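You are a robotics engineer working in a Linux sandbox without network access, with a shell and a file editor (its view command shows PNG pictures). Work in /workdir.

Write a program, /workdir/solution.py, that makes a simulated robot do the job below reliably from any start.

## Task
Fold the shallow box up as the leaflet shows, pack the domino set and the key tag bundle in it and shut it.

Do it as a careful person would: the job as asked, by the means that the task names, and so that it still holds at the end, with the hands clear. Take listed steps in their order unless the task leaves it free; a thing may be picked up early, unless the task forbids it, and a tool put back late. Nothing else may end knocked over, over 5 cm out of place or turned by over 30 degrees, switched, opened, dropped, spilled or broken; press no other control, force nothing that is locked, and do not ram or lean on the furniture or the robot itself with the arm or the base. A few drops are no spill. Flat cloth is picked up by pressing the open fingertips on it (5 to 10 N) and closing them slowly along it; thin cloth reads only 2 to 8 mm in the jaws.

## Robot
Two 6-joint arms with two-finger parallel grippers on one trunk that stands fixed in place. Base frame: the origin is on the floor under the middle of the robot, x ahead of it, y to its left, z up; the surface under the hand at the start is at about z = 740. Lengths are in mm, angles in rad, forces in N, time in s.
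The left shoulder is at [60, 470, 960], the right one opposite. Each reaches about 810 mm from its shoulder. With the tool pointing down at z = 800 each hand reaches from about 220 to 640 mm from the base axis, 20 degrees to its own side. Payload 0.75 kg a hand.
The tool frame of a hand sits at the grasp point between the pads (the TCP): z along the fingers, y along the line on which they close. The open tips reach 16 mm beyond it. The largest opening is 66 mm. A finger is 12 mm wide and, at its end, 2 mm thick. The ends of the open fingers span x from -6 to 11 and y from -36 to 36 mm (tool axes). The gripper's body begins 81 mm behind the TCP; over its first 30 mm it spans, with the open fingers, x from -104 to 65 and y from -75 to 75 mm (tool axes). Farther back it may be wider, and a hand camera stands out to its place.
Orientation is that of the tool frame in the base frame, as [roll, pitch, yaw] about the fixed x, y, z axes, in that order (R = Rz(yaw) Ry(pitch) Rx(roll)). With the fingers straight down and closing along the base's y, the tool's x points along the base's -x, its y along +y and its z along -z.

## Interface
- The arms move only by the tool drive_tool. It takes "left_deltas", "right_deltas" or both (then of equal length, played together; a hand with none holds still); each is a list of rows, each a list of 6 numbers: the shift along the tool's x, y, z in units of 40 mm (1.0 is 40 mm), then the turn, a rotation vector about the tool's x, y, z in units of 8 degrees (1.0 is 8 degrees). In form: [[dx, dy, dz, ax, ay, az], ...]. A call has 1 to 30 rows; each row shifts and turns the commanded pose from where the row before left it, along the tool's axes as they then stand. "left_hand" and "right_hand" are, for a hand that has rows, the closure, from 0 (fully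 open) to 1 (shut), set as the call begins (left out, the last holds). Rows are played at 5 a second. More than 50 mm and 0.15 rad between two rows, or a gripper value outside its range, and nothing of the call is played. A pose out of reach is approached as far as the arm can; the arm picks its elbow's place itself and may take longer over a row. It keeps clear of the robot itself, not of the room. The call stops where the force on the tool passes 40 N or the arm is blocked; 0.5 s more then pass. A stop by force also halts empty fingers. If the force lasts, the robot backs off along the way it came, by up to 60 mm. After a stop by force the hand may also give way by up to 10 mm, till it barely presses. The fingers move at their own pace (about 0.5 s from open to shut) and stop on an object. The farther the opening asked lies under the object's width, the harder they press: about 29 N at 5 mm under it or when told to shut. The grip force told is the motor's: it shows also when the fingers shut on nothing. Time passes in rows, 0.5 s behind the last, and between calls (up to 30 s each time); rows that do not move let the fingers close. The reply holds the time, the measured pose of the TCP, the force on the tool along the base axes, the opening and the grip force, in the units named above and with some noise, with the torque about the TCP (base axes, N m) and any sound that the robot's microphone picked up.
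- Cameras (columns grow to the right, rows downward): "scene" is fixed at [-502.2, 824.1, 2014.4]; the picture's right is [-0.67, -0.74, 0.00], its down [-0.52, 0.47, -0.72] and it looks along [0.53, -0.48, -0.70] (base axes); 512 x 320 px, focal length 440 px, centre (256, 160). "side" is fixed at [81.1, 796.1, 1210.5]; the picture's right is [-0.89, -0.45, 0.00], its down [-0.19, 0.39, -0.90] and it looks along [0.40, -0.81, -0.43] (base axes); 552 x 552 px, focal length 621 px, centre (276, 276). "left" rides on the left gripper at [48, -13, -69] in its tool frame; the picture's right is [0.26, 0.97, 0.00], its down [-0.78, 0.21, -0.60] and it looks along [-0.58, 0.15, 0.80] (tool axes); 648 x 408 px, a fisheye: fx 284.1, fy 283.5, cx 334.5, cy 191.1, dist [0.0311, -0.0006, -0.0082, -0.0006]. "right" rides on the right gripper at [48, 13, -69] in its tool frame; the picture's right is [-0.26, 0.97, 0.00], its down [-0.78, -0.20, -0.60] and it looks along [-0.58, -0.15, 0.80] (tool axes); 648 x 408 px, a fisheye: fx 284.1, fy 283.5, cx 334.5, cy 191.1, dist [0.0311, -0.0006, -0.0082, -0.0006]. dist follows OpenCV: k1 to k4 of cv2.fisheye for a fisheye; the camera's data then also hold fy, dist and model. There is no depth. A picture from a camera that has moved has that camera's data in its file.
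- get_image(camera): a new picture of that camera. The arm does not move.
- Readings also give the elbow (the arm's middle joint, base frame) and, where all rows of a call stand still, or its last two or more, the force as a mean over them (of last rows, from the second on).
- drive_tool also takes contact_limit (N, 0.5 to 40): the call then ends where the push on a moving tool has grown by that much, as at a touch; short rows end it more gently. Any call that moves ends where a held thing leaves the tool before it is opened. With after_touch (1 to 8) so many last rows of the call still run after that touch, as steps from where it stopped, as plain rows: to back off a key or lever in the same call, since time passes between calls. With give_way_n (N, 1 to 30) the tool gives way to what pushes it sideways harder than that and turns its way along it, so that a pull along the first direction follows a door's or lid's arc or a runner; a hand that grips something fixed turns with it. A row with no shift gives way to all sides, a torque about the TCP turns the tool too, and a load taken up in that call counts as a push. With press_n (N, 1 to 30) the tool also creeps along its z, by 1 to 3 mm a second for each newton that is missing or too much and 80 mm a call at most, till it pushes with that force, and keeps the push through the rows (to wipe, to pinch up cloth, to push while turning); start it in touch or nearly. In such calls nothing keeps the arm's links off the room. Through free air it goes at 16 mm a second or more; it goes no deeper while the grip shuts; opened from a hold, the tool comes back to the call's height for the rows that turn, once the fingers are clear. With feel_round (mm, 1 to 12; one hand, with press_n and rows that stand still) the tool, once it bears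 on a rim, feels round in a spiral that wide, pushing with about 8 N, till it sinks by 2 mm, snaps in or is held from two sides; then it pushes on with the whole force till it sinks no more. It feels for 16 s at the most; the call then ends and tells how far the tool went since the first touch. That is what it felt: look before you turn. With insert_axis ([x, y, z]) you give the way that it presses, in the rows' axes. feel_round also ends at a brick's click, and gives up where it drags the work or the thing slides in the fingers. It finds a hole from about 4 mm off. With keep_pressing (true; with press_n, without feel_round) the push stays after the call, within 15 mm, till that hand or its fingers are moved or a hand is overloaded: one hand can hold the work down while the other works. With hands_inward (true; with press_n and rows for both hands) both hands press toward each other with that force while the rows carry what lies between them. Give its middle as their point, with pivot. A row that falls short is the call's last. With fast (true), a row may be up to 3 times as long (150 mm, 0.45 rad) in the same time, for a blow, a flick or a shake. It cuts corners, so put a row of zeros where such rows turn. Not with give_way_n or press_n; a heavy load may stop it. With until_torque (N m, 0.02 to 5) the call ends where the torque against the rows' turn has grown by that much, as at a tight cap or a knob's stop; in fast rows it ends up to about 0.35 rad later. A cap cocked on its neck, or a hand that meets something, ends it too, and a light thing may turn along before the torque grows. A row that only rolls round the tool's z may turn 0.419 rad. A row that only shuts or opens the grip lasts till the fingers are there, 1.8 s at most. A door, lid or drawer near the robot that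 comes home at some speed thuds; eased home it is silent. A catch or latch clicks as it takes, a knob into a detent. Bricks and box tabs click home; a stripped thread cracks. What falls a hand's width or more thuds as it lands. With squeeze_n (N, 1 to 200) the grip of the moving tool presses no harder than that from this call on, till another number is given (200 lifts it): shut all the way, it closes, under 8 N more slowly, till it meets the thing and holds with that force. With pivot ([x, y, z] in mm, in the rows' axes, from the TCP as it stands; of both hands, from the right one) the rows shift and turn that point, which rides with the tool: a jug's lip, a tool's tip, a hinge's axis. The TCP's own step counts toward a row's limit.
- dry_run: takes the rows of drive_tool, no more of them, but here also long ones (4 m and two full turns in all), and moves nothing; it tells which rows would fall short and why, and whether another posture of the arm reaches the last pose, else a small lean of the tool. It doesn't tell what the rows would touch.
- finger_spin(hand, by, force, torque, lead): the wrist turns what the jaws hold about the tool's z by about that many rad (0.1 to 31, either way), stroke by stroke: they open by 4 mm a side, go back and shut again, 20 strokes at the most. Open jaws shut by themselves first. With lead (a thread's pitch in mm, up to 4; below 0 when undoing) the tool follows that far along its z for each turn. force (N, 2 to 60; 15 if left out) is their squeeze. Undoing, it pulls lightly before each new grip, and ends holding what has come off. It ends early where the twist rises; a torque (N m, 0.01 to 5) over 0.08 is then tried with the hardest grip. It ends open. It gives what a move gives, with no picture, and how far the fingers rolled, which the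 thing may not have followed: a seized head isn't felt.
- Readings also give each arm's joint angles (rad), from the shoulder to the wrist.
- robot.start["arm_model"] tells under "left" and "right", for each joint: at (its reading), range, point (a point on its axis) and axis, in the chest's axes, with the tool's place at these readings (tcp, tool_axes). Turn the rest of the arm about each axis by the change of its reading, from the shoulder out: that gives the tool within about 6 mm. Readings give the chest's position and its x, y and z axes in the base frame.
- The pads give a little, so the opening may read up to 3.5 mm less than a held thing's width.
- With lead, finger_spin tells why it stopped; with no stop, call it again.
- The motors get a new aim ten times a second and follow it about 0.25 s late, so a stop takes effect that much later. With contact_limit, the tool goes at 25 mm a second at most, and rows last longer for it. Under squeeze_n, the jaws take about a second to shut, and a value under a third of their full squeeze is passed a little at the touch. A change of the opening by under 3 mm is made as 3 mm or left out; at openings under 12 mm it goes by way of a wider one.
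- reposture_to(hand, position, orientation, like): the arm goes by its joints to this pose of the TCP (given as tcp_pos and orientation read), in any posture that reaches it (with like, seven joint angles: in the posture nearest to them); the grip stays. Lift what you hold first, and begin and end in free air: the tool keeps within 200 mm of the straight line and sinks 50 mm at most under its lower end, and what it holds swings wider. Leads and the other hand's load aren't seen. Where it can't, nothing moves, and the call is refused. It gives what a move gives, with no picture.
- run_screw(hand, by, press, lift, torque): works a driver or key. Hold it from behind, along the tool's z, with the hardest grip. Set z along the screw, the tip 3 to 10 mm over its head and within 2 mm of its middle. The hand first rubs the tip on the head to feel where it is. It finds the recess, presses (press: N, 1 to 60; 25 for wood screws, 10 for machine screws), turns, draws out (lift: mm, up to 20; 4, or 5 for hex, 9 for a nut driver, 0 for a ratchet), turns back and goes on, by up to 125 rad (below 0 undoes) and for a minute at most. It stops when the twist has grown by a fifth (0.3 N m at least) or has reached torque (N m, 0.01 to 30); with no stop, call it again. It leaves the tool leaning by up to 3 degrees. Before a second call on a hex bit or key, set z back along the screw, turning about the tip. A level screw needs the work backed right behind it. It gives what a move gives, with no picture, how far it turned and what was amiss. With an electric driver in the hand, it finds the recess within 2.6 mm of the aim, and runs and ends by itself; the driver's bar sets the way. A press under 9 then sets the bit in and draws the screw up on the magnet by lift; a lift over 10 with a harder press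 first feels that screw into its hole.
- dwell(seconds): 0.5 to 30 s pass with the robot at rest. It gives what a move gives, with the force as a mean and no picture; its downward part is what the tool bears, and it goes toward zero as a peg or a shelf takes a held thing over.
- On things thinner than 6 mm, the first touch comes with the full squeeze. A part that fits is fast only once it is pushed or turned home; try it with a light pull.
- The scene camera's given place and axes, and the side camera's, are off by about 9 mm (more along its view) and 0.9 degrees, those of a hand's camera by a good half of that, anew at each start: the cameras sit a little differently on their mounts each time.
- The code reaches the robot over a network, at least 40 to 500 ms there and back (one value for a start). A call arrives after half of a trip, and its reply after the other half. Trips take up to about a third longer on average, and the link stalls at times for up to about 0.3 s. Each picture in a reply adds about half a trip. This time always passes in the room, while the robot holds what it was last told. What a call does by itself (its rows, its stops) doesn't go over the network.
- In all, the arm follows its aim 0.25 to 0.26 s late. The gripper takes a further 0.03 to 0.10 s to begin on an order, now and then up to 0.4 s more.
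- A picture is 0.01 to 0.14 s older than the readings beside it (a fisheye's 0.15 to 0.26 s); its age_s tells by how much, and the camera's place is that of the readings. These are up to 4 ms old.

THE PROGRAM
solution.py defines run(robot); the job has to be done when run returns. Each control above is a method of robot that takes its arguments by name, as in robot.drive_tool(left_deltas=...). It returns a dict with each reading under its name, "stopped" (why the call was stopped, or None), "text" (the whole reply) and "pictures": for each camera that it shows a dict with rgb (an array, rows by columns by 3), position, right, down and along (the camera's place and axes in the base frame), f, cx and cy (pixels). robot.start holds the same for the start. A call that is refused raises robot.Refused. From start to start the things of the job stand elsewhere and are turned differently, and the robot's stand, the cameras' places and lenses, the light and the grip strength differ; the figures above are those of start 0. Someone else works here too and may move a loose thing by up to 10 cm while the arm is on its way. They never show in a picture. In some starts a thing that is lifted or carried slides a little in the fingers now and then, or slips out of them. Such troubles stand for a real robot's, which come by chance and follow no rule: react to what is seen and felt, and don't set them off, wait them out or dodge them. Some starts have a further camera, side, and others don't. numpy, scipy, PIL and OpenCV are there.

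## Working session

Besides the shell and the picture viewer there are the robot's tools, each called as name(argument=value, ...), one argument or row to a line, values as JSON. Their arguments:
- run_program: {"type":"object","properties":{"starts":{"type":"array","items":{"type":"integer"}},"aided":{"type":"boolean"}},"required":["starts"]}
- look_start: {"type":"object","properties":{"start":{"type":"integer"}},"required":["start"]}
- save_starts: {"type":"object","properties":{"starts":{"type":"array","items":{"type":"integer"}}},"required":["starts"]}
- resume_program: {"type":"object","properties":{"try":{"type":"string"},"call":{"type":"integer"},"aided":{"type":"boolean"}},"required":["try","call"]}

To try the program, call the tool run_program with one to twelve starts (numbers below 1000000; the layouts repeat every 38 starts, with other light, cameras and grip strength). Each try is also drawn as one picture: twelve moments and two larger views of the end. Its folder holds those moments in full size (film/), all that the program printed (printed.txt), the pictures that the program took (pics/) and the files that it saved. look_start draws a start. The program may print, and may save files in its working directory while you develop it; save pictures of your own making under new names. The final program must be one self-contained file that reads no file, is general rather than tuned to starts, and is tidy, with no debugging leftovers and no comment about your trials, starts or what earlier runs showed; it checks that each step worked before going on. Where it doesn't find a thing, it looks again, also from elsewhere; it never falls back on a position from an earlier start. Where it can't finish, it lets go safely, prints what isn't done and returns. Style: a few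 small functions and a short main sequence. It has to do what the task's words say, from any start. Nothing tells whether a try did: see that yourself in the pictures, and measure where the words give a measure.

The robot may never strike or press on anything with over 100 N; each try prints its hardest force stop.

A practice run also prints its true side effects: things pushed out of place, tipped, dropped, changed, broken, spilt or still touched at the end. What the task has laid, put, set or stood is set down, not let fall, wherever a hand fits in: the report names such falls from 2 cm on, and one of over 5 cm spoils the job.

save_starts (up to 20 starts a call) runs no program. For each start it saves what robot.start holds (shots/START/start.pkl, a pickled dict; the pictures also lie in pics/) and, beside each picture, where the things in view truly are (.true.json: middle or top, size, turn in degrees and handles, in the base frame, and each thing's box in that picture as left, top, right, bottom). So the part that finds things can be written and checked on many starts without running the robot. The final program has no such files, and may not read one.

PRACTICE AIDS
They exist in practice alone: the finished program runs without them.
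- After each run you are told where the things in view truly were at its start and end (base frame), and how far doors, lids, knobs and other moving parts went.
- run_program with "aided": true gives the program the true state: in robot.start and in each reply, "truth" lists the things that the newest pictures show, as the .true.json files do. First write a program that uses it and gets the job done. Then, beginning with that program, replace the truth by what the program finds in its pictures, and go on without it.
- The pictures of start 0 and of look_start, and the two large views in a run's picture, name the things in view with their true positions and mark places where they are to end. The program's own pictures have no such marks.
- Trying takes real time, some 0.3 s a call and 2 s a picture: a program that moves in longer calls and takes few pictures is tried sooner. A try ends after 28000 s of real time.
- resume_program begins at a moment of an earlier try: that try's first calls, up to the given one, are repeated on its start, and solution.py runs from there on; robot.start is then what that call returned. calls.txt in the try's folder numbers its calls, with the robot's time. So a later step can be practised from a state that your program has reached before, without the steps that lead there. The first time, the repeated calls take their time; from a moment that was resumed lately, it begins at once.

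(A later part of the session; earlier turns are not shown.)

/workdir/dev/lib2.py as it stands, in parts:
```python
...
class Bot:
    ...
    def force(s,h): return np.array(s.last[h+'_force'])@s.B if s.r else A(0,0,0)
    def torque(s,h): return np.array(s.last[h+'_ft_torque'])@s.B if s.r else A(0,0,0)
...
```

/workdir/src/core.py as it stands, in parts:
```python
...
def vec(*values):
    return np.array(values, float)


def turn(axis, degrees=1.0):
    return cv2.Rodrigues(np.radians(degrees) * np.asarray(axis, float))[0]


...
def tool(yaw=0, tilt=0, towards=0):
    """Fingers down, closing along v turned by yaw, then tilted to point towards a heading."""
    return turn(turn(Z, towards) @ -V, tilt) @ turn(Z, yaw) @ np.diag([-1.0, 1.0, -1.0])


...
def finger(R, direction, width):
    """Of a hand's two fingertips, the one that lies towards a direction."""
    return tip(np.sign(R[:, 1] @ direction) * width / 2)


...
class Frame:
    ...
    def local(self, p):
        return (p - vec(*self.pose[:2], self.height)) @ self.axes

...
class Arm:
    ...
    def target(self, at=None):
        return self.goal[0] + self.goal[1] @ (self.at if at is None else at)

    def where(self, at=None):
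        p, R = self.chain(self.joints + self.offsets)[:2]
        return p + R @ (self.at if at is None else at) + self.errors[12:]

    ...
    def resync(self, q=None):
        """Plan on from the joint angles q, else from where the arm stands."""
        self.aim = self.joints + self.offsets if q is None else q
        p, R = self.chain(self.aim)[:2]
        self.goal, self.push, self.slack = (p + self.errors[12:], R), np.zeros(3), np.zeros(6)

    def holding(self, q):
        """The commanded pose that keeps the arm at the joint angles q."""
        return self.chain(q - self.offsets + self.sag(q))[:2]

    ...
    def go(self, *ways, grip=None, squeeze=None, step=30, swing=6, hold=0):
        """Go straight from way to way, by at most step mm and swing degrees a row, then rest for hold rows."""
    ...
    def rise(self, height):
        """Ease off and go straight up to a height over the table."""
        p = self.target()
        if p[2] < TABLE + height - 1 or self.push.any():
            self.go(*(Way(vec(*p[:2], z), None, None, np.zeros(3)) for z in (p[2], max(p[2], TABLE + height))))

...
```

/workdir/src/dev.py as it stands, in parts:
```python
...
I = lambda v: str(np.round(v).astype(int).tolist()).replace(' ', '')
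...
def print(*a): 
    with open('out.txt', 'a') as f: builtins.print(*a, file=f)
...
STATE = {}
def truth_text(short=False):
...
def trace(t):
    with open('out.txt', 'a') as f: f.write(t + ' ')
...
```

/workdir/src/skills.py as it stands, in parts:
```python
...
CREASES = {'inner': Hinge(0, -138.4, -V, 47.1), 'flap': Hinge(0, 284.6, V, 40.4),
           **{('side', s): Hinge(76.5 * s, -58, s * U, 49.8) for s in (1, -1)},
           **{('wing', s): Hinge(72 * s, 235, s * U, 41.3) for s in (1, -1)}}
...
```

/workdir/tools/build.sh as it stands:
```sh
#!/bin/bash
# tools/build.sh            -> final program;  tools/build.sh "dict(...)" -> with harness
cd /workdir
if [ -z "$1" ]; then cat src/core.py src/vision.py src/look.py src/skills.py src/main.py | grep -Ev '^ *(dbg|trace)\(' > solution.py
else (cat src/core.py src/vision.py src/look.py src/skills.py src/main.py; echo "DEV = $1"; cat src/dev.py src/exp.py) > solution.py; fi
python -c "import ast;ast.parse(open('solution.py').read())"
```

View /workdir/runs/091_start14/film.png

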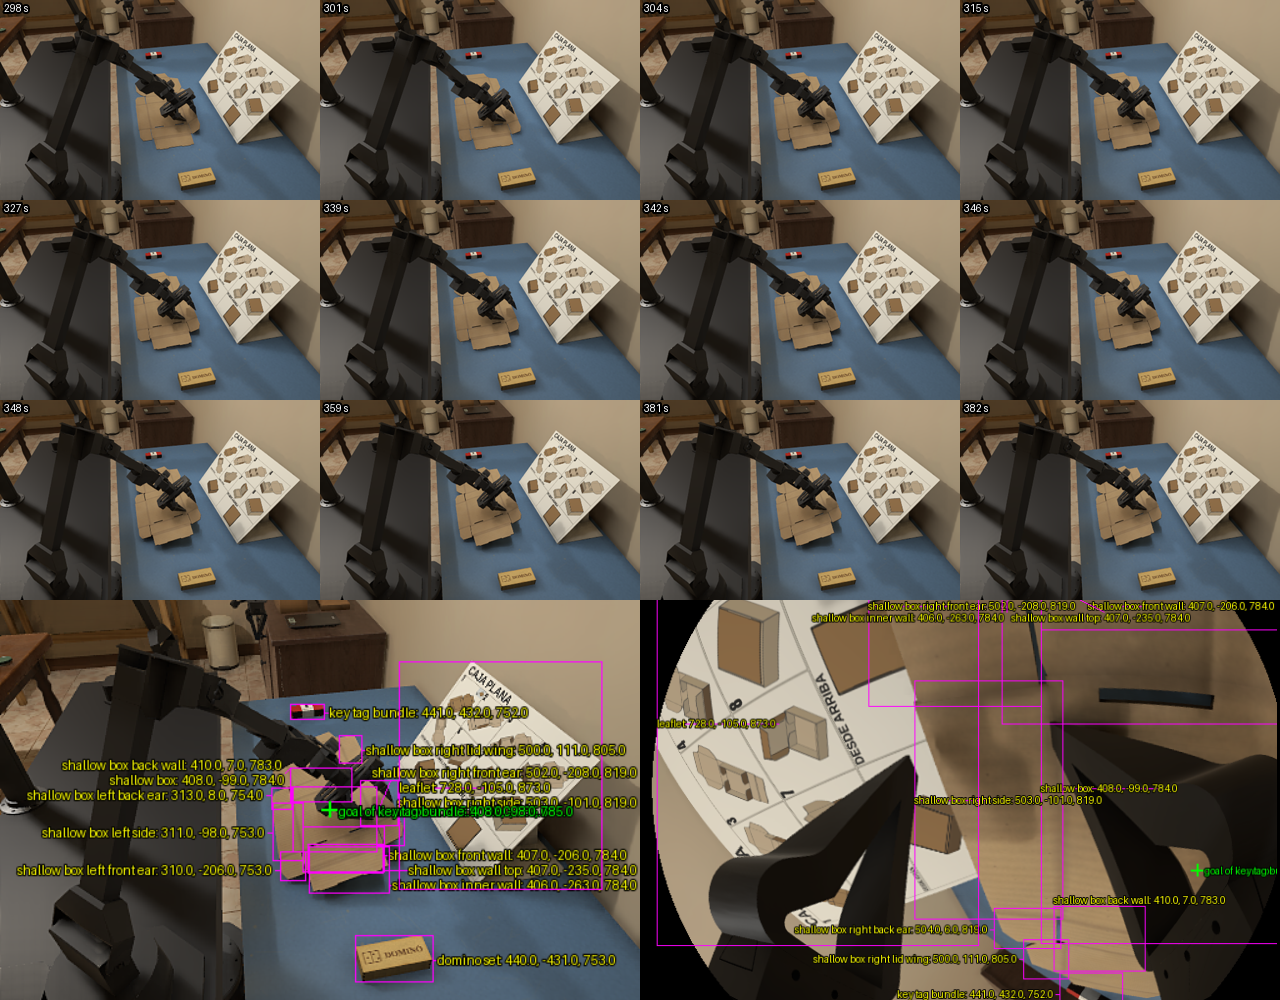

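```bash
cd /workdir; cat tools/prises.py; python tools/prises.py 087; python tools/prises.py 088
```

```text
import re,glob,sys,collections
names={'s+':('RS','LS'),'s-':('LS','RS'),'w+':('RLW','LLW'),'w-':('LLW','RLW'),'inner':('IW','IW'),'flap':('LF','LF')}
res=collections.defaultdict(list)
for f in sorted(sum([glob.glob(f'/workdir/runs/{r}_start*/out.txt') for r in sys.argv[1:]],[])):
    L=open(f).read().split('\n'); flip=any('flip -1' in l for l in L); truth={}; step=None; last=None
    for l in L:
        if l.startswith('=='): step=l.split()[3] if 'loosen' in l else None
        for k,v in re.findall(r'(?<= )([A-Za-z]{2,3})(-?\d+)(?= |$)',l): truth[k]=int(v)
        if step and 'prise' in l: last=(int(l.split('prise')[1].split()[0]),truth.get(names[step][flip],0))
        m=step and last and re.search(re.escape(step)+r'=(-?\d+)',l)
        if m: res[step].append(f"{last[0]}:{last[1]}>{truth.get(names[step][flip],0)}~{m.group(1)}"); last=None
for k,v in res.items(): print(k,' '.join(v))
s+ 45:48>24~25 45:52>26~24 38:16>16~15 38:61>28~25 3:36>28~27 3:34>28~27 3:42>28~27 3:34>28~26 3:36>28~28 3:38>28~27 38:15>15~15 45:68>37~33 38:17>17~15 38:61>26~27 3:36>29~27 3:40>29~28 3:36>29~27 3:42>29~27 3:39>29~28 3:37>29~28 24:5>5~5 45:56>29~28 45:54>27~25 45:53>27~25
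s- 45:59>31~22 45:47>22~23 45:47>23~21 45:50>25~25 45:58>30~21 45:52>26~27
inner 45:45>22~21 45:40>17~17 45:46>21~19 45:46>20~20 45:40>18~17 45:41>19~19
w+ 45:55>29~28 45:53>27~26 38:15>15~16 45:67>34~30 45:52>26~26 45:57>29~31 45:58>30~29
w- 45:57>30~19 45:51>25~26 19:3>3~15 45:50>25~25 45:51>25~26 45:61>32~17 45:54>28~28
flap 9:0>0~1 45:51>26~24 45:48>24~24 45:48>23~22 45:50>25~22 45:53>26~22 45:51>26~24
s+ 45:54>27~28 45:19>14~0 45:52>26~26 45:53>27~26 24:5>5~4 45:52>26~25 45:51>25~26 30:7>7~7 45:59>31~27 38:12>12~12 45:61>31~30
s- 45:48>23~25 45:52>26~27 3:5>0~1 45:48>24~26 45:56>29~26 45:48>24~23 45:57>29~29 24:6>6~6 45:52>24~23
inner 45:44>20~19 45:44>20~20 45:45>20~21 45:44>20~19 45:45>21~22 45:46>22~21 45:45>21~19
w+ 45:56>29~28 45:54>28~29 24:6>6~7 45:58>30~28 45:54>28~29 30:11>11~13 45:61>32~32 30:11>11~10 45:62>33~28
w- 45:52>26~28 30:8>8~10 45:62>33~31 45:56>29~24 45:48>24~25 45:56>29~25 45:46>22~26
flap 45:52>26~20 45:52>26~23 45:49>24~23 45:49>24~22 24:6>6~6 45:57>30~29 30:9>9~8 45:58>30~28
```

```bash
cd /workdir; sed -n 1,30p runs/088_start14/out.txt | cut -c1-330; cat tools/ed.py; cat tools/brief.sh
```

```text
cal 17 of 17 miss 0.21 0.35 [438.1 -29.3 -21.7] [0.1 -0 -0.3 -1 1.2 1.7] [-1.1 -0.4 0 3.9 -0.1 1.8]
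cal 19 of 17 miss 0.27 0.44 [438.1 -28.7 -21.7] [0.1 0 -0.3 -1.1 1.2 1.8] [-1.1 -0.3 -0.1 3.9 -0.1 1.7]
edge 208.0 flip 1.0
== 0 lay_ready domino set 65
74 domino set [391.8 -371.9 -66.6] [0 0 1 1 1 1]  
84 grasp r[83,-338,10] e[-1,-2,-2] F[0,-1,3] w44  
102 down r[150,-377,10] e[-1,-3,0] F[-1,0,4] w44  
== 1 lay_ready key tag bundle 106
120 key tag bundle [453.4 331.1 -66.2] [1 1 0 0 0 0]  
130 grasp l[-119,341,12] e[0,1,0] F[1,0,4] w40  
148 down l[-166,427,12] e[1,2,2] F[-1,0,6] w40  
== 2 loosen s+ 152
156 at [438.6 -28.3 -21.9] | d[0.5 0.4 -0.3] 
w24 F[9,2,16] e[3,-6] w20 F[0,6,14] e[1,5] 189 at [411.2 -89.2 0.1] | d[-0.9 0.5 0.8] 
w20 F[0,6,12] e[1,4] 207 at [413.4 -102.9 0] | d[0.3 -0.3 0.7] 
-27 -38 -33 -31 -27 -24 43 7.0/14 6.8/14 23 13 15 -28 4.5/26 b6.2 | 3.4/17 3.1/18 2.8/21 2.6/23 2.3/23 1.7/24 -0.2/18 237 STOP in row 4 (right hand): the held thing left the tool; the comma
-6.1/26 240 prise 45 r[64,-59,0] e[-6,0,-1] F[3,-1,26] w44  RS19
256 at [413.4 -102.9 0] s+=0 | d[120.3 -52.3 89.7] RS14
257 RETRY the box was not found as expected r[-30,-21,184] e[0,-1,4] F[-3,-2,1] w66 l[-103,503,250] e[0,0,0] F[0,-1,0] w0  
272 at [413.4 -102.9 0] s+=0 | d[120.3 -52.3 89.7] 
273 RETRY the box was not found as expected r[-30,-22,184] e[0,-2,4] F[-3,-2,-1] w66 l[-103,503,250] e[0,0,0] F[0,0,1] w0  
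288 at [413.4 -102.9 0] s+=0 | d[120.3 -52.3 89.7] 
289 RETRY the box was not found as expected r[-30,-21,184] e[0,-1,4] F[-2,-2,0] w66 l[-103,503,250] e[0,0,0] F[0,0,0] w0  
304 at [413.4 -102.9 0] s+=0 | d[120.3 -52.3 89.7] 
305 RETRY the box was not found as expected r[-30,-20,185] e[0,0,5] F[-2,-2,0] w66 l[-103,503,250] e[0,0,0] F[0,0,0] w0  
320 at [413.4 -102.9 0] s+=0 | d[120.3 -52.3 89.7] 
321 RETRY the box was not found as expected r[-30,-21,184] e[0,-1,4] F[-3,-2,0] w66 l[-103,503,250] e[0,0,0] F[0,0,0] w0  
336 at [413.4 -102.9 0] s+=0 | d[120.3 -52.3 89.7] 
337 RETRY the box was not found as expected r[-30,-21,184] e[0,-1,4] F[-3,-3,0] w66 l[-103,503,250] e[0,0,0] F[0,0,-1] w0  
352 at [413.4 -102.9 0] s+=0 | d[120.3 -52.3 89.7] 
def sub(f,a,b):
    f='/workdir/src/'+f+'.py'; s=open(f).read(); assert s.count(a)==1,(f,a,s.count(a)); open(f,'w').write(s.replace(a,b))
def between(f,a,b,new):
    f='/workdir/src/'+f+'.py'; s=open(f).read(); i=s.index(a); j=s.index(b,i); open(f,'w').write(s[:i]+new+s[j:])
#!/bin/bash
# only the trouble in a run
for d in /workdir/runs/$1_start*; do echo "#### ${d##*/}"; grep -E "${2:-RETRY|FAILED|Error|REFUSED|SHORT|ALL DONE|force on|blocked}" $d/out.txt | cut -c1-${3:-210} | sed 's/ | d\[[^]]*\]//; s/ \+/ /g'; done
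```

```bash
cd /workdir; grep -h -B1 -A1 " prise " runs/088_start*/out.txt | grep -o "[-0-9.]*/[0-9]* b[-0-9.]* |.*" | sed -E 's#/[0-9]+##g; s/STOP in row.*comma/STOP/; s/ [rl]\[.*w[0-9]+//' | cut -c1-110
```

```text
9.0 b9.2 | 8.4 7.9 7.7 7.1 6.6 5.8 4.3 3.0 223 prise 45  RS54
3.8 b5.8 | 1.4 1.2 0.9 0.6 0.4 0.1 -0.4 -1.2 285 prise 45  LS48
5.2 b6.3 | 4.6 4.4 4.4 4.1 3.9 3.6 3.1 2.6 325 prise 45  IW44 WT6
8.4 b10.8 | 7.8 7.3 7.1 6.5 6.0 5.5 3.9 2.9 536 prise 45  RLW56
5.8 b6.1 | 5.0 4.7 4.5 4.2 3.7 3.2 2.4 1.6 598 prise 45  LLW52
6.4 b6.2 | 5.6 5.4 5.1 4.8 4.3 3.8 3.0 2.2 638 prise 45  LF52
4.5 b6.2 | 3.4 3.1 2.8 2.6 2.3 1.7 -0.2 237 STOP
6.2 b9.1 | 5.7 5.5 5.1 4.7 4.3 3.7 2.7 1.7 175 prise 45  RS52
6.8 b6.2 | 5.9 5.5 5.1 4.7 4.3 3.8 2.9 1.8 247 prise 45  LS52
4.8 b4.2 | 3.5 3.4 3.2 3.1 2.8 2.5 2.0 1.5 287 prise 45  IW44 WT6
6.4 b6.2 | 5.2 4.9 4.7 4.3 3.9 3.4 2.3 1.4 499 prise 45  RLW54
5.3 b6.6 | 4.6 4.3 4.0 3.7 3.2 -2.9 537 prise 30  LLW8
5.3 b6.2 | 4.6 4.3 3.9 3.5 3.0 2.4 1.5 0.5 582 prise 45  LLW62
7.0 b7.1 | 6.4 6.0 5.7 5.2 5.0 4.4 3.7 2.9 622 prise 45  LF52
8.5 b8.4 | 7.8 7.3 7.1 6.6 5.9 5.4 3.7 2.0 859 prise 45  RS53
3.5 b3.0 | -1.6 894 prise 3  LS5
2.8 b4.1 | 2.5 2.3 2.0 1.8 1.6 1.1 0.6 -0.8 939 prise 45  LS48
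5.9 b5.2 | 3.5 3.3 3.3 3.3 3.1 2.8 2.1 1.6 1015 prise 45  IW45 WT4
6.7 b7.9 | 4.3 3.0 2.8 2.6 -2.1 185 prise 24  RS5
6.1 b6.4 | 4.1 3.9 3.4 3.2 2.8 2.3 0.6 -2.3 233 prise 45  RS52
7.8 b10.1 | 7.6 7.2 6.7 6.3 5.6 5.0 3.0 1.0 307 prise 45  LS56
3.7 b3.7 | 2.8 2.6 2.4 2.4 2.2 1.7 1.3 0.9 348 prise 45  IW44 WT4
5.6 b5.7 | 3.8 3.8 3.6 3.1 -1.3 537 prise 24  RLW6
6.2 b6.4 | 5.8 5.6 5.1 4.7 4.2 3.6 2.0 0.5 585 prise 45  RLW58
7.5 b9.3 | 7.1 6.9 6.4 6.0 5.6 4.9 2.7 0.9 683 prise 45  LLW56
5.4 b4.6 | 4.7 4.3 4.0 3.6 3.4 2.9 2.5 0.5 724 prise 45  LF49
7.3 b8.8 | 6.7 6.3 5.8 5.6 5.0 4.3 2.8 1.1 268 prise 45  RS51
5.7 b6.0 | 3.7 3.4 3.1 2.8 2.4 2.0 1.3 -0.8 330 prise 45  LS48
3.4 b4.4 | 2.3 1.9 1.9 1.7 1.5 1.2 0.8 0.3 373 prise 45  IW45 WT3
7.6 b6.9 | 7.1 6.8 6.6 5.9 5.6 5.1 3.6 2.1 584 prise 45  RLW54
4.5 b5.0 | 3.6 3.2 2.9 2.6 2.3 1.9 1.3 -0.8 624 prise 45  LLW48
3.7 b4.4 | 2.6 2.4 2.2 1.9 1.7 1.3 0.8 0.4 664 prise 45  LF49
5.6 b8.6 | 4.8 4.0 3.6 3.2 2.8 -1.8 256 prise 30  LS7
6.4 b8.2 | 6.0 5.6 5.2 4.4 4.0 3.2 1.7 0.1 302 prise 45  LS59
9.1 b10.1 | 8.7 8.3 7.9 7.1 6.8 6.0 3.2 1.3 375 prise 45  RS57
5.2 b5.5 | 4.8 4.8 4.8 4.4 4.4 4.0 3.2 2.0 414 prise 45  IW46 WT4
8.2 b7.9 | 7.5 7.1 6.7 6.3 5.5 -4.6 626 prise 30  LLW11
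6.7 b6.7 | 4.7 4.3 3.9 3.6 3.2 2.4 0.8 -1.5 709 prise 45  LLW61
7.1 b9.7 | 6.7 6.3 5.9 5.5 5.1 4.3 2.8 0.4 771 prise 45  RLW56
7.6 b6.7 | 6.0 5.6 5.2 4.8 -3.7 807 prise 24  LF6
6.0 b5.3 | 4.5 4.1 3.7 3.7 3.3 2.9 1.7 0.2 849 prise 45  LF57
7.1 b7.1 | 6.6 6.1 5.8 5.3 4.8 4.3 -4.8 222 prise 38  RS12
4.3 b6.8 | 3.0 2.7 2.2 1.7 1.2 -0.9 -1.7 268 STOP
6.1 b6.8 | 3.2 3.0 2.7 2.2 -2.2 325 prise 24  LS6
4.0 b4.7 | 3.2 2.7 2.7 2.2 1.9 1.4 -0.4 -3.3 370 prise 45  LS52
3.1 b3.6 | 2.3 2.0 1.8 1.8 1.5 1.3 0.7 0.2 411 prise 45  IW45 WT3
6.5 b6.3 | 6.0 5.8 5.5 5.0 4.7 -5.7 620 prise 30  RLW11
7.3 b8.0 | 6.5 6.3 5.8 5.0 4.5 2.6 0.8 -1.5 668 prise 45  RLW62
4.7 b6.5 | 1.6 1.3 1.1 0.8 0.8 0.3 -0.5 -2.8 731 prise 45  LLW46
6.9 b6.4 | 5.6 5.1 4.8 4.6 4.3 -5.3 769 prise 30  LF9
6.1 b6.1 | 4.6 4.3 3.8 3.3 3.0 2.5 1.7 -0.6 814 prise 45  LF58
```

```bash
cd /workdir; cat > src/exp.py <<'EOF'

def tp(tag, *arms):
    spy = STATE['spy']; spy.get_image(camera='scene'); spy.log[-1]['tag'] = tag
    b = [t for t in spy.truth if t['name'] == 'shallow box']
    print(spy.n, tag, (b[0]['centre'], b[0]['yaw']) if b else None, *[f"{a.name[0]}{a.where()} e{I(a.where() - a.target())} F{I(a.force)} T{I(a.torque)} w{a.width}" for a in arms], truth_text(True))
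def experiment(rig, box):
    rig.reading = STATE['spy'].r.start
    for a in rig.arms: a.sent = a.holding(a.joints + a.offsets); a.resync()
    arm = rig.front; R = arm.goal[1]
    box.pose = vec(413.4, -102.9, 0); hinge = CREASES['side', 1]; yaw = 90; inward = -hinge.outward
    arm.at = finger(R, -U, arm.width + 2); tp('stop', arm)
    p, width = box.local(arm.where()), 23
    def way(lean, side, F): return box.way(p + (side < 0) * 25 * hinge.outward, hinge.turn(lean) @ tool(yaw), finger(tool(yaw), side * inward, width + 2), F)
    arm.go(way(24, 1, -12 * Z), grip=width, squeeze=200, hold=2); tp('closed', arm)
    arm.go(way(0, 1, -15 * Z), hold=1); tp('level', arm)
    arm.go(way(-12, -1, -20 * Z), hold=2, swing=3); tp('lever', arm)
    arm.rise(40); tp('up', arm)
EOF
tools/build.sh "dict(resume=('088_start14',152), exp=1)"
```

```text
(no output)
```

resume_program(
  try="088_start14",
  call=237,
  aided=true,
)

```text
start 14: the program ran to its end; ended at 305 s after 5 calls; force stops 1, the hardest at 40 N; side effects: flat box is still touched; flat box right side is still touched; picture: runs/092_start14/film.png
truly, at the start (base frame, mm): shallow box middle [438.0, -26.0, 741.0], turned -21.0 degrees; domino set middle [394.0, -369.0, 753.0], turned -66.0 degrees; shallow box inside top [439.0, -24.0, 743.0], turned -21.0 degrees; key tag bundle middle [452.0, 333.0, 752.0], turned -66.0 degrees; shallow box left back ear middle [383.0, 110.0, 741.0], turned to 0.0 degrees (shut 90.0, open 0.0); shallow box left side middle [344.0, 11.0, 741.0], turned to -0.0 degrees (shut 90.0, open 0.0); shallow box inner wall middle [379.0, -178.0, 741.0], turned to 0.0 degrees (shut 90.0, open 0.0); shallow box wall top middle [389.0, -152.0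, 741.0], turned to -0.0 degrees (shut 90.0, open 0.0); shallow box left front ear middle [305.0, -89.0, 741.0], turned to -0.0 degrees (shut 90.0, open 0.0); shallow box back wall middle [477.0, 74.0, 741.0], turned to -0.0 degrees (shut 90.0, open 0.0); shallow box front wall middle [399.0, -125.0, 741.0], turned to -0.0 degrees (shut 90.0, open 0.0); shallow box left lid wing middle [431.0, 204.0, 741.0], turned to 0.0 degrees (shut 90.0, open 0.0); shallow box lid middle [515.0, 168.0, 741.0], turned to 0.0 degrees (shut 90.0, open 0.0); shallow box right front ear middle [494.0, -163.0, 741.0], turned to -0.0 degrees (shut 90.0, open 0.0); shallow box right back ear middle [572.0, 36.0, 741.0], turned to 0.0 degrees (shut 90.0, open 0.0); shallow box right side middle [533.0, -63.0, 741.0], turned to -0.0 degrees (shut 90.0, open 0.0)
truly, at the end (base frame, mm): shallow box middle [410.0, -100.0, 744.0], turned -1.0 degrees; domino set middle [440.0, -431.0, 753.0], turned 1.0 degrees; shallow box inside top [410.0, -99.0, 745.0], turned -1.0 degrees; key tag bundle middle [441.0, 432.0, 752.0], turned 0.0 degrees; shallow box right front ear middle [509.0, -210.0, 745.0], turned to 0.0 degrees (shut 90.0, open 0.0); shallow box right side middle [512.0, -102.0, 746.0], turned to 9.6 degrees (shut 90.0, open 0.0); shallow box front wall middle [408.0, -207.0, 743.0], turned to 0.5 degrees (shut 90.0, open 0.0); shallow box wall top middle [407.0, -235.0, 744.0], turned to 0.2 degrees (shut 90.0, open 0.0); shallow box inner wall middle [407.0, -263.0, 744.0], turned to 0.0 degrees (shut 90.0, open 0.0); shallow box right back ear middle [514.0, 4.0, 746.0], turned to -0.1 degrees (shut 90.0, open 0.0); shallow box back wall middle [412.0, 6.0, 744.0], turned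 to -0.5 degrees (shut 90.0, open 0.0); shallow box left front ear middle [307.0, -206.0, 745.0], turned to 0.3 degrees (shut 90.0, open 0.0); shallow box left side middle [309.0, -98.0, 746.0], turned to 0.0 degrees (shut 90.0, open 0.0); leaflet middle [728.0, -105.0, 873.0], turned -89.0 degrees; shallow box left back ear middle [311.0, 8.0, 746.0], turned to 0.4 degrees (shut 90.0, open 0.0); shallow box right lid wing middle [506.0, 109.0, 742.0], turned to 0.6 degrees (shut 90.0, open 0.0)
truly, parts that move: shallow box left back ear turns from 90 (shut) to 0 (open) degrees: 0 at the start, 0 to 0.5 on the way, 0.4 at the end; shallow box left side turns from 90 (shut) to 0 (open) degrees: -0 at the start, -0 to -0 on the way, 0 at the end; shallow box inner wall turns from 90 (shut) to 0 (open) degrees: 0 at the start, 0 to 0 on the way, 0 at the end; shallow box wall top turns from 90 (shut) to 0 (open) degrees: -0 at the start, -0 to 0.2 on the way, 0.2 at the end; shallow box left front ear turns from 90 (shut) to 0 (open) degrees: -0 at the start, -0 to 0.3 on the way, 0.3 at the end; shallow box back wall turns from 90 (shut) to 0 (open) degrees: -0 at the start, -0.5 to -0 on the way, -0.5 at the end; shallow box front wall turns from 90 (shut) to 0 (open) degrees: -0 at the start, -0 to 0.5 on the way, 0.5 at the end; shallow box left lid wing turns from 90 (shut) to 0 (open) degrees: 0 at the start, 0 to 0 on the way, 0 at the end
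d in row 2 (right hand): the force on the tool passed its limit at 40 N (the readings are from after the stop); the commanded pose is now the measured one
157 failed r[72,-60,5] e[4,-1,1] F[1,0,-1] w23 l[-103,503,250] e[0,0,0] F[0,-1,0] w0  
real 10
```

```bash
cd /workdir; cat runs/092_start14/out.txt
```

```text
153 stop ([406.0, -99.0, 741.0], 0.0) r[481.7 -162.1 744.1] e[0,0,0] F[-1,-1,5] T[-10,90,30] w46.2  RS19
155 closed ([409.0, -100.0, 742.0], -1.0) r[484.1 -164 743.8] e[2,-2,0] F[-4,-2,19] T[-200,0,60] w22.1  RS9
156 STOP in row 2 (right hand): the force on the tool passed its limit 
FAILED 156 stopped in row 2 (right hand): the force on the tool passed its limit at 40 N (the readings are from after the stop); the commanded pose is now the measured one
157 failed r[72,-60,5] e[4,-1,1] F[1,0,-1] w23 l[-103,503,250] e[0,0,0] F[0,-1,0] w0  
real 10
```

```bash
cd /workdir; python - <<'EOF'
s=open('src/exp.py').read()
i=s.index("    p, width = box.local")
s=s[:i]+'''    p, width = box.local(arm.where()), 20
    def way(lean, F): return box.way(p, hinge.turn(lean) @ tool(yaw), finger(tool(yaw), inward, width + 2), F)
    arm.go(way(30, -12 * Z), grip=width, squeeze=200, hold=2); tp('closed', arm)
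    for lean in range(28, -17, -2):
        arm.go(way(lean, -20 * Z))
        p[2] -= np.clip(18 - arm.force[2], -15, 5) / 10
        trace(f'{lean}:{arm.force[2]:.0f}/{arm.torque[1]:.0f}/{arm.where()[2] - 740:.1f}')
        if lean % 10 == 0: tp('', arm)
    tp('lever', arm)
    arm.rise(40); tp('up', arm)
'''
open('src/exp.py','w').write(s)
EOF
tools/build.sh "dict(resume=('088_start14',152), exp=1)"
```

```text
(no output)
```

resume_program(
  try="088_start14",
  call=237,
)

```text
start 14: the program ran to its end; ended at 301 s after 1 calls; force stops 0; side effects: flat box is still touched; picture: runs/093_start14/film.png
truly, at the start (base frame, mm): shallow box middle [438.0, -26.0, 741.0], turned -21.0 degrees; domino set middle [394.0, -369.0, 753.0], turned -66.0 degrees; shallow box inside top [439.0, -24.0, 743.0], turned -21.0 degrees; key tag bundle middle [452.0, 333.0, 752.0], turned -66.0 degrees; shallow box left back ear middle [383.0, 110.0, 741.0], turned to 0.0 degrees (shut 90.0, open 0.0); shallow box left side middle [344.0, 11.0, 741.0], turned to -0.0 degrees (shut 90.0, open 0.0); shallow box inner wall middle [379.0, -178.0, 741.0], turned to 0.0 degrees (shut 90.0, open 0.0); shallow box wall top middle [389.0, -152.0, 741.0], turned to -0.0 degrees (shut 90.0, open 0.0); shallow box left front ear middle [305.0, -89.0, 741.0], turned to -0.0 degrees (shut 90.0, open 0.0); shallow box back wall middle [477.0, 74.0, 741.0], turned to -0.0 degrees (shut 90.0, open 0.0); shallow box front wall middle [399.0, -125.0, 741.0], turned to -0.0 degrees (shut 90.0, open 0.0); shallow box left lid wing middle [431.0, 204.0, 741.0], turned to 0.0 degrees (shut 90.0, open 0.0); shallow box lid middle [515.0, 168.0, 741.0], turned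 to 0.0 degrees (shut 90.0, open 0.0); shallow box right front ear middle [494.0, -163.0, 741.0], turned to -0.0 degrees (shut 90.0, open 0.0); shallow box right back ear middle [572.0, 36.0, 741.0], turned to 0.0 degrees (shut 90.0, open 0.0); shallow box right side middle [533.0, -63.0, 741.0], turned to -0.0 degrees (shut 90.0, open 0.0)
truly, at the end (base frame, mm): shallow box middle [406.0, -99.0, 742.0], turned 0.0 degrees; domino set middle [440.0, -431.0, 753.0], turned 1.0 degrees; shallow box inside top [406.0, -98.0, 743.0], turned 0.0 degrees; key tag bundle middle [441.0, 432.0, 752.0], turned 0.0 degrees; shallow box right front ear middle [506.0, -207.0, 750.0], turned to 0.0 degrees (shut 90.0, open 0.0); shallow box right side middle [507.0, -100.0, 750.0], turned to 18.6 degrees (shut 90.0, open 0.0); shallow box front wall middle [406.0, -206.0, 742.0], turned to 0.2 degrees (shut 90.0, open 0.0); shallow box wall top middle [405.0, -234.0, 742.0], turned to 0.2 degrees (shut 90.0, open 0.0); shallow box inner wall middle [405.0, -262.0, 742.0], turned to -0.0 degrees (shut 90.0, open 0.0); shallow box right back ear middle [507.0, 6.0, 749.0], turned to 0.0 degrees (shut 90.0, open 0.0); shallow box back wall middle [407.0, 7.0, 742.0], turned to -0.0 degrees (shut 90.0, open 0.0); shallow box left front ear middle [304.0, -206.0, 742.0], turned to 0.2 degrees (shut 90.0, open 0.0); shallow box left side middle [305.0, -99.0, 742.0], turned to 0.0 degrees (shut 90.0, open 0.0); leaflet middle [728.0, -105.0, 873.0], turned -89.0 degrees; shallow box left back ear middle [306.0, 8.0, 742.0], turned to 0.0 degrees (shut 90.0, open 0.0); shallow box right lid wing middle [499.0, 112.0, 742.0], turned to 0.1 degrees (shut 90.0, open 0.0)
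truly, parts that move: shallow box left back ear turns from 90 (shut) to 0 (open) degrees: 0 at the start, 0 to 0 on the way, 0 at the end; shallow box left side turns from 90 (shut) to 0 (open) degrees: -0 at the start, -0 to -0 on the way, 0 at the end; shallow box inner wall turns from 90 (shut) to 0 (open) degrees: 0 at the start, 0 to 0 on the way, -0 at the end; shallow box wall top turns from 90 (shut) to 0 (open) degrees: -0 at the start, -0 to 0.2 on the way, 0.2 at the end; shallow box left front ear turns from 90 (shut) to 0 (open) degrees: -0 at the start, -0 to 0.2 on the way, 0.2 at the end; shallow box back wall turns from 90 (shut) to 0 (open) degrees: -0 at the start, -0 to -0 on the way, -0 at the end; shallow box front wall turns from 90 (shut) to 0 (open) degrees: -0 at the start, -0 to 0.2 on the way, 0.2 at the end; shallow box left lid wing turns from 90 (shut) to 0 (open) degrees: 0 at the start, 0 to 0 on the way, 0 at the end
TypeError: 'NoneType' object is not iterable

real 1
```

```bash
cd /workdir; cat runs/093_start14/out.txt
```

```text
Traceback (most recent call last):
  File "solution.py", line 1438, in run
    if DEV.get('exp'): experiment(rig, box); return
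                       ~~~~~~~~~~^^^^^^^^^^
  File "solution.py", line 1458, in experiment
    arm.at = finger(R, -U, arm.width + 2); tp('stop', arm)
                                           ~~^^^^^^^^^^^^^
  File "solution.py", line 1451, in tp
    b = [t for t in spy.truth if t['name'] == 'shallow box']
                    ^^^^^^^^^
TypeError: 'NoneType' object is not iterable

real 1
```

resume_program(
  try="088_start14",
  call=237,
  aided=true,
)

```text
start 14: the program ran to its end; ended at 306 s after 5 calls; force stops 1, the hardest at 40 N; side effects: flat box is still touched; flat box right side is still touched; picture: runs/094_start14/film.png
truly, at the start (base frame, mm): shallow box middle [438.0, -26.0, 741.0], turned -21.0 degrees; domino set middle [394.0, -369.0, 753.0], turned -66.0 degrees; shallow box inside top [439.0, -24.0, 743.0], turned -21.0 degrees; key tag bundle middle [452.0, 333.0, 752.0], turned -66.0 degrees; shallow box left back ear middle [383.0, 110.0, 741.0], turned to 0.0 degrees (shut 90.0, open 0.0); shallow box left side middle [344.0, 11.0, 741.0], turned to -0.0 degrees (shut 90.0, open 0.0); shallow box inner wall middle [379.0, -178.0, 741.0], turned to 0.0 degrees (shut 90.0, open 0.0); shallow box wall top middle [389.0, -152.0, 741.0], turned to -0.0 degrees (shut 90.0, open 0.0); shallow box left front ear middle [305.0, -89.0, 741.0], turned to -0.0 degrees (shut 90.0, open 0.0); shallow box back wall middle [477.0, 74.0, 741.0], turned to -0.0 degrees (shut 90.0, open 0.0); shallow box front wall middle [399.0, -125.0, 741.0], turned to -0.0 degrees (shut 90.0, open 0.0); shallow box left lid wing middle [431.0, 204.0, 741.0], turned to 0.0 degrees (shut 90.0, open 0.0); shallow box lid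 middle [515.0, 168.0, 741.0], turned to 0.0 degrees (shut 90.0, open 0.0); shallow box right front ear middle [494.0, -163.0, 741.0], turned to -0.0 degrees (shut 90.0, open 0.0); shallow box right back ear middle [572.0, 36.0, 741.0], turned to 0.0 degrees (shut 90.0, open 0.0); shallow box right side middle [533.0, -63.0, 741.0], turned to -0.0 degrees (shut 90.0, open 0.0)
truly, at the end (base frame, mm): shallow box middle [406.0, -102.0, 745.0], turned -1.0 degrees; domino set middle [440.0, -431.0, 753.0], turned 1.0 degrees; shallow box inside top [406.0, -100.0, 747.0], turned -1.0 degrees; key tag bundle middle [441.0, 432.0, 752.0], turned 0.0 degrees; shallow box right front ear middle [504.0, -211.0, 748.0], turned to 0.0 degrees (shut 90.0, open 0.0); shallow box right side middle [506.0, -104.0, 749.0], turned to 17.2 degrees (shut 90.0, open 0.0); shallow box front wall middle [404.0, -209.0, 745.0], turned to 0.2 degrees (shut 90.0, open 0.0); shallow box wall top middle [403.0, -237.0, 745.0], turned to 0.2 degrees (shut 90.0, open 0.0); shallow box inner wall middle [402.0, -265.0, 745.0], turned to -0.0 degrees (shut 90.0, open 0.0); shallow box right back ear middle [508.0, 2.0, 749.0], turned to -0.0 degrees (shut 90.0, open 0.0); shallow box back wall middle [408.0, 5.0, 745.0], turned to -0.5 degrees (shut 90.0, open 0.0); shallow box left front ear middle [302.0, -208.0, 749.0], turned to 0.1 degrees (shut 90.0, open 0.0); shallow box left side middle [304.0, -100.0, 749.0], turned to -0.0 degrees (shut 90.0, open 0.0); shallow box left back ear middle [306.0, 6.0, 750.0], turned to -0.0 degrees (shut 90.0, open 0.0); leaflet middle [728.0, -105.0, 873.0], turned -89.0 degrees; shallow box right lid wing middle [501.0, 108.0, 742.0], turned to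 1.2 degrees (shut 90.0, open 0.0)
truly, parts that move: shallow box left back ear turns from 90 (shut) to 0 (open) degrees: 0 at the start, 0 to 0.5 on the way, -0 at the end; shallow box left side turns from 90 (shut) to 0 (open) degrees: -0 at the start, -0 to -0 on the way, -0 at the end; shallow box inner wall turns from 90 (shut) to 0 (open) degrees: 0 at the start, 0 to 0 on the way, -0 at the end; shallow box wall top turns from 90 (shut) to 0 (open) degrees: -0 at the start, -0 to 0.2 on the way, 0.2 at the end; shallow box left front ear turns from 90 (shut) to 0 (open) degrees: -0 at the start, -0 to 0.3 on the way, 0.1 at the end; shallow box back wall turns from 90 (shut) to 0 (open) degrees: -0 at the start, -0.5 to -0 on the way, -0.5 at the end; shallow box front wall turns from 90 (shut) to 0 (open) degrees: -0 at the start, -0 to 0.5 on the way, 0.2 at the end; shallow box left lid wing turns from 90 (shut) to 0 (open) degrees: 0 at the start, 0 to 0 on the way, 0 at the end
d in row 1 (right hand): the force on the tool passed its limit at 40 N (the readings are from after the stop); the commanded pose is now the measured one
157 failed r[67,-62,5] e[-1,-3,1] F[0,0,0] w20 l[-103,503,250] e[0,0,0] F[0,-1,0] w0  
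real 13
```

```bash
cd /workdir; cat runs/094_start14/out.txt
```

```text
153 stop ([406.0, -99.0, 741.0], 0.0) r[481.7 -162.1 744.1] e[0,0,0] F[-1,-1,5] T[-10,90,30] w46.2  RS19
155 closed ([408.0, -102.0, 742.0], -1.0) r[482.9 -164.8 744.1] e[1,-3,0] F[-2,-1,16] T[-180,-40,60] w19.0  RS17
156 STOP in row 1 (right hand): the force on the tool passed its limit 
FAILED 156 stopped in row 1 (right hand): the force on the tool passed its limit at 40 N (the readings are from after the stop); the commanded pose is now the measured one
157 failed r[67,-62,5] e[-1,-3,1] F[0,0,0] w20 l[-103,503,250] e[0,0,0] F[0,-1,0] w0  
real 13
```

```bash
cd /workdir; sed -i 's/arm.go(way(lean, -20 \* Z))/arm.go(way(lean, -10 * Z))/; s/np.clip(18 - arm.force/np.clip(16 - arm.force/; s/way(30, -12 \* Z)/way(30, -6 * Z)/' src/exp.py; tools/build.sh "dict(resume=('088_start14',152), exp=1)"; tail -12 src/exp.py
```

```text
    box.pose = vec(413.4, -102.9, 0); hinge = CREASES['side', 1]; yaw = 90; inward = -hinge.outward
    arm.at = finger(R, -U, arm.width + 2); tp('stop', arm)
    p, width = box.local(arm.where()), 20
    def way(lean, F): return box.way(p, hinge.turn(lean) @ tool(yaw), finger(tool(yaw), inward, width + 2), F)
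    arm.go(way(30, -6 * Z), grip=width, squeeze=200, hold=2); tp('closed', arm)
    for lean in range(28, -17, -2):
        arm.go(way(lean, -10 * Z))
        p[2] -= np.clip(16 - arm.force[2], -15, 5) / 10
        trace(f'{lean}:{arm.force[2]:.0f}/{arm.torque[1]:.0f}/{arm.where()[2] - 740:.1f}')
        if lean % 10 == 0: tp('', arm)
    tp('lever', arm)
    arm.rise(40); tp('up', arm)
```

resume_program(
  try="088_start14",
  call=237,
  aided=true,
)

```text
start 14: the program ran to its end; ended at 330 s after 33 calls; force stops 0; side effects: none; picture: runs/095_start14/film.png
truly, at the start (base frame, mm): shallow box middle [438.0, -26.0, 741.0], turned -21.0 degrees; domino set middle [394.0, -369.0, 753.0], turned -66.0 degrees; shallow box inside top [439.0, -24.0, 743.0], turned -21.0 degrees; key tag bundle middle [452.0, 333.0, 752.0], turned -66.0 degrees; shallow box left back ear middle [383.0, 110.0, 741.0], turned to 0.0 degrees (shut 90.0, open 0.0); shallow box left side middle [344.0, 11.0, 741.0], turned to -0.0 degrees (shut 90.0, open 0.0); shallow box inner wall middle [379.0, -178.0, 741.0], turned to 0.0 degrees (shut 90.0, open 0.0); shallow box wall top middle [389.0, -152.0, 741.0], turned to -0.0 degrees (shut 90.0, open 0.0); shallow box left front ear middle [305.0, -89.0, 741.0], turned to -0.0 degrees (shut 90.0, open 0.0); shallow box back wall middle [477.0, 74.0, 741.0], turned to -0.0 degrees (shut 90.0, open 0.0); shallow box front wall middle [399.0, -125.0, 741.0], turned to -0.0 degrees (shut 90.0, open 0.0); shallow box left lid wing middle [431.0, 204.0, 741.0], turned to 0.0 degrees (shut 90.0, open 0.0); shallow box lid middle [515.0, 168.0, 741.0], turned to 0.0 degrees (shut 90.0, open 0.0); shallow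 box right front ear middle [494.0, -163.0, 741.0], turned to -0.0 degrees (shut 90.0, open 0.0); shallow box right back ear middle [572.0, 36.0, 741.0], turned to 0.0 degrees (shut 90.0, open 0.0); shallow box right side middle [533.0, -63.0, 741.0], turned to -0.0 degrees (shut 90.0, open 0.0)
truly, at the end (base frame, mm): shallow box middle [407.0, -101.0, 742.0], turned 0.0 degrees; domino set middle [440.0, -431.0, 753.0], turned 1.0 degrees; shallow box inside top [407.0, -100.0, 743.0], turned 0.0 degrees; key tag bundle middle [441.0, 432.0, 752.0], turned 0.0 degrees; shallow box right front ear middle [507.0, -210.0, 748.0], turned to 0.1 degrees (shut 90.0, open 0.0); shallow box right side middle [508.0, -102.0, 748.0], turned to 14.3 degrees (shut 90.0, open 0.0); shallow box front wall middle [407.0, -208.0, 742.0], turned to 0.8 degrees (shut 90.0, open 0.0); shallow box wall top middle [406.0, -237.0, 742.0], turned to 0.2 degrees (shut 90.0, open 0.0); shallow box inner wall middle [406.0, -265.0, 743.0], turned to -0.0 degrees (shut 90.0, open 0.0); shallow box right back ear middle [509.0, 4.0, 748.0], turned to 0.0 degrees (shut 90.0, open 0.0); shallow box back wall middle [408.0, 5.0, 742.0], turned to -0.1 degrees (shut 90.0, open 0.0); shallow box left front ear middle [305.0, -208.0, 742.0], turned to 0.1 degrees (shut 90.0, open 0.0); shallow box left side middle [306.0, -101.0, 742.0], turned to 0.1 degrees (shut 90.0, open 0.0); leaflet middle [728.0, -105.0, 873.0], turned -89.0 degrees; shallow box left back ear middle [307.0, 6.0, 742.0], turned to 0.1 degrees (shut 90.0, open 0.0); shallow box right lid wing middle [500.0, 109.0, 742.0], turned to 1.4 degrees (shut 90.0, open 0.0)
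truly, parts that move: shallow box left back ear turns from 90 (shut) to 0 (open) degrees: 0 at the start, 0 to 0.2 on the way, 0.1 at the end; shallow box left side turns from 90 (shut) to 0 (open) degrees: -0 at the start, -0 to 0.1 on the way, 0.1 at the end; shallow box inner wall turns from 90 (shut) to 0 (open) degrees: 0 at the start, 0 to 0 on the way, -0 at the end; shallow box wall top turns from 90 (shut) to 0 (open) degrees: -0 at the start, -0 to 0.2 on the way, 0.2 at the end; shallow box left front ear turns from 90 (shut) to 0 (open) degrees: -0 at the start, -0 to 0.2 on the way, 0.1 at the end; shallow box back wall turns from 90 (shut) to 0 (open) degrees: -0 at the start, -0.1 to 2.5 on the way, -0.1 at the end; shallow box front wall turns from 90 (shut) to 0 (open) degrees: -0 at the start, -0 to 2.4 on the way, 0.8 at the end; shallow box left lid wing turns from 90 (shut) to 0 (open) degrees: 0 at the start, 0 to 0 on the way, 0 at the end
50/9.1 -16:19/-130/9.6 183 lever ([408.0, -101.0, 752.0], 0.0) r[484.6 -163.7 749.6] e[3,-2,5] F[-4,-3,19] T[-150,-130,-20] w19.3  
185 up ([407.0, -101.0, 742.0], 0.0) r[481.9 -164.1 777.1] e[0,-2,-3] F[3,2,-2] T[50,-70,-50] w20.2  BW0 RS14
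real 80
```

```bash
cd /workdir; cat runs/095_start14/out.txt
```

```text
153 stop ([406.0, -99.0, 741.0], 0.0) r[481.7 -162.1 744.1] e[0,0,0] F[-1,-1,5] T[-10,90,30] w46.2  RS19
155 closed ([408.0, -101.0, 742.0], -1.0) r[483 -164.3 743.6] e[1,-2,-1] F[0,-1,7] T[-100,10,100] w19.6  
28:14/0/3.7 26:17/10/2.9 24:16/20/3.8 22:15/30/2.9 20:14/60/3.3 161  ([408.0, -102.0, 750.0], -1.0) r[482.7 -164.5 743.3] e[1,-2,-1] F[-2,-2,14] T[-160,60,40] w19.9  BW2 FW2 RS17
18:17/60/3.4 16:16/20/3.0 14:19/60/4.1 12:17/110/3.4 10:15/40/3.6 167  ([407.0, -101.0, 744.0], 0.0) r[483.1 -164.1 743.6] e[1,-2,-1] F[-4,-3,15] T[-140,40,20] w20.2  BW0 RLW2 RS10
8:14/-10/3.8 6:14/60/3.9 4:15/40/3.7 2:14/10/4.1 0:15/-190/4.2 173  ([408.0, -101.0, 752.0], 0.0) r[483.8 -163.9 744.2] e[2,-2,1] F[-4,-2,15] T[-150,-190,30] w19.9  BW2 RS8
-2:15/-190/4.6 -4:15/-230/5.9 -6:18/-190/6.8 -8:18/-180/6.7 -10:18/-190/7.6 179  ([408.0, -101.0, 752.0], 0.0) r[484.1 -163.7 747.6] e[2,-2,4] F[-4,-3,18] T[-140,-190,-60] w19.6  
-12:19/-140/8.5 -14:19/-150/9.1 -16:19/-130/9.6 183 lever ([408.0, -101.0, 752.0], 0.0) r[484.6 -163.7 749.6] e[3,-2,5] F[-4,-3,19] T[-150,-130,-20] w19.3  
185 up ([407.0, -101.0, 742.0], 0.0) r[481.9 -164.1 777.1] e[0,-2,-3] F[3,2,-2] T[50,-70,-50] w20.2  BW0 RS14
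real 80
```

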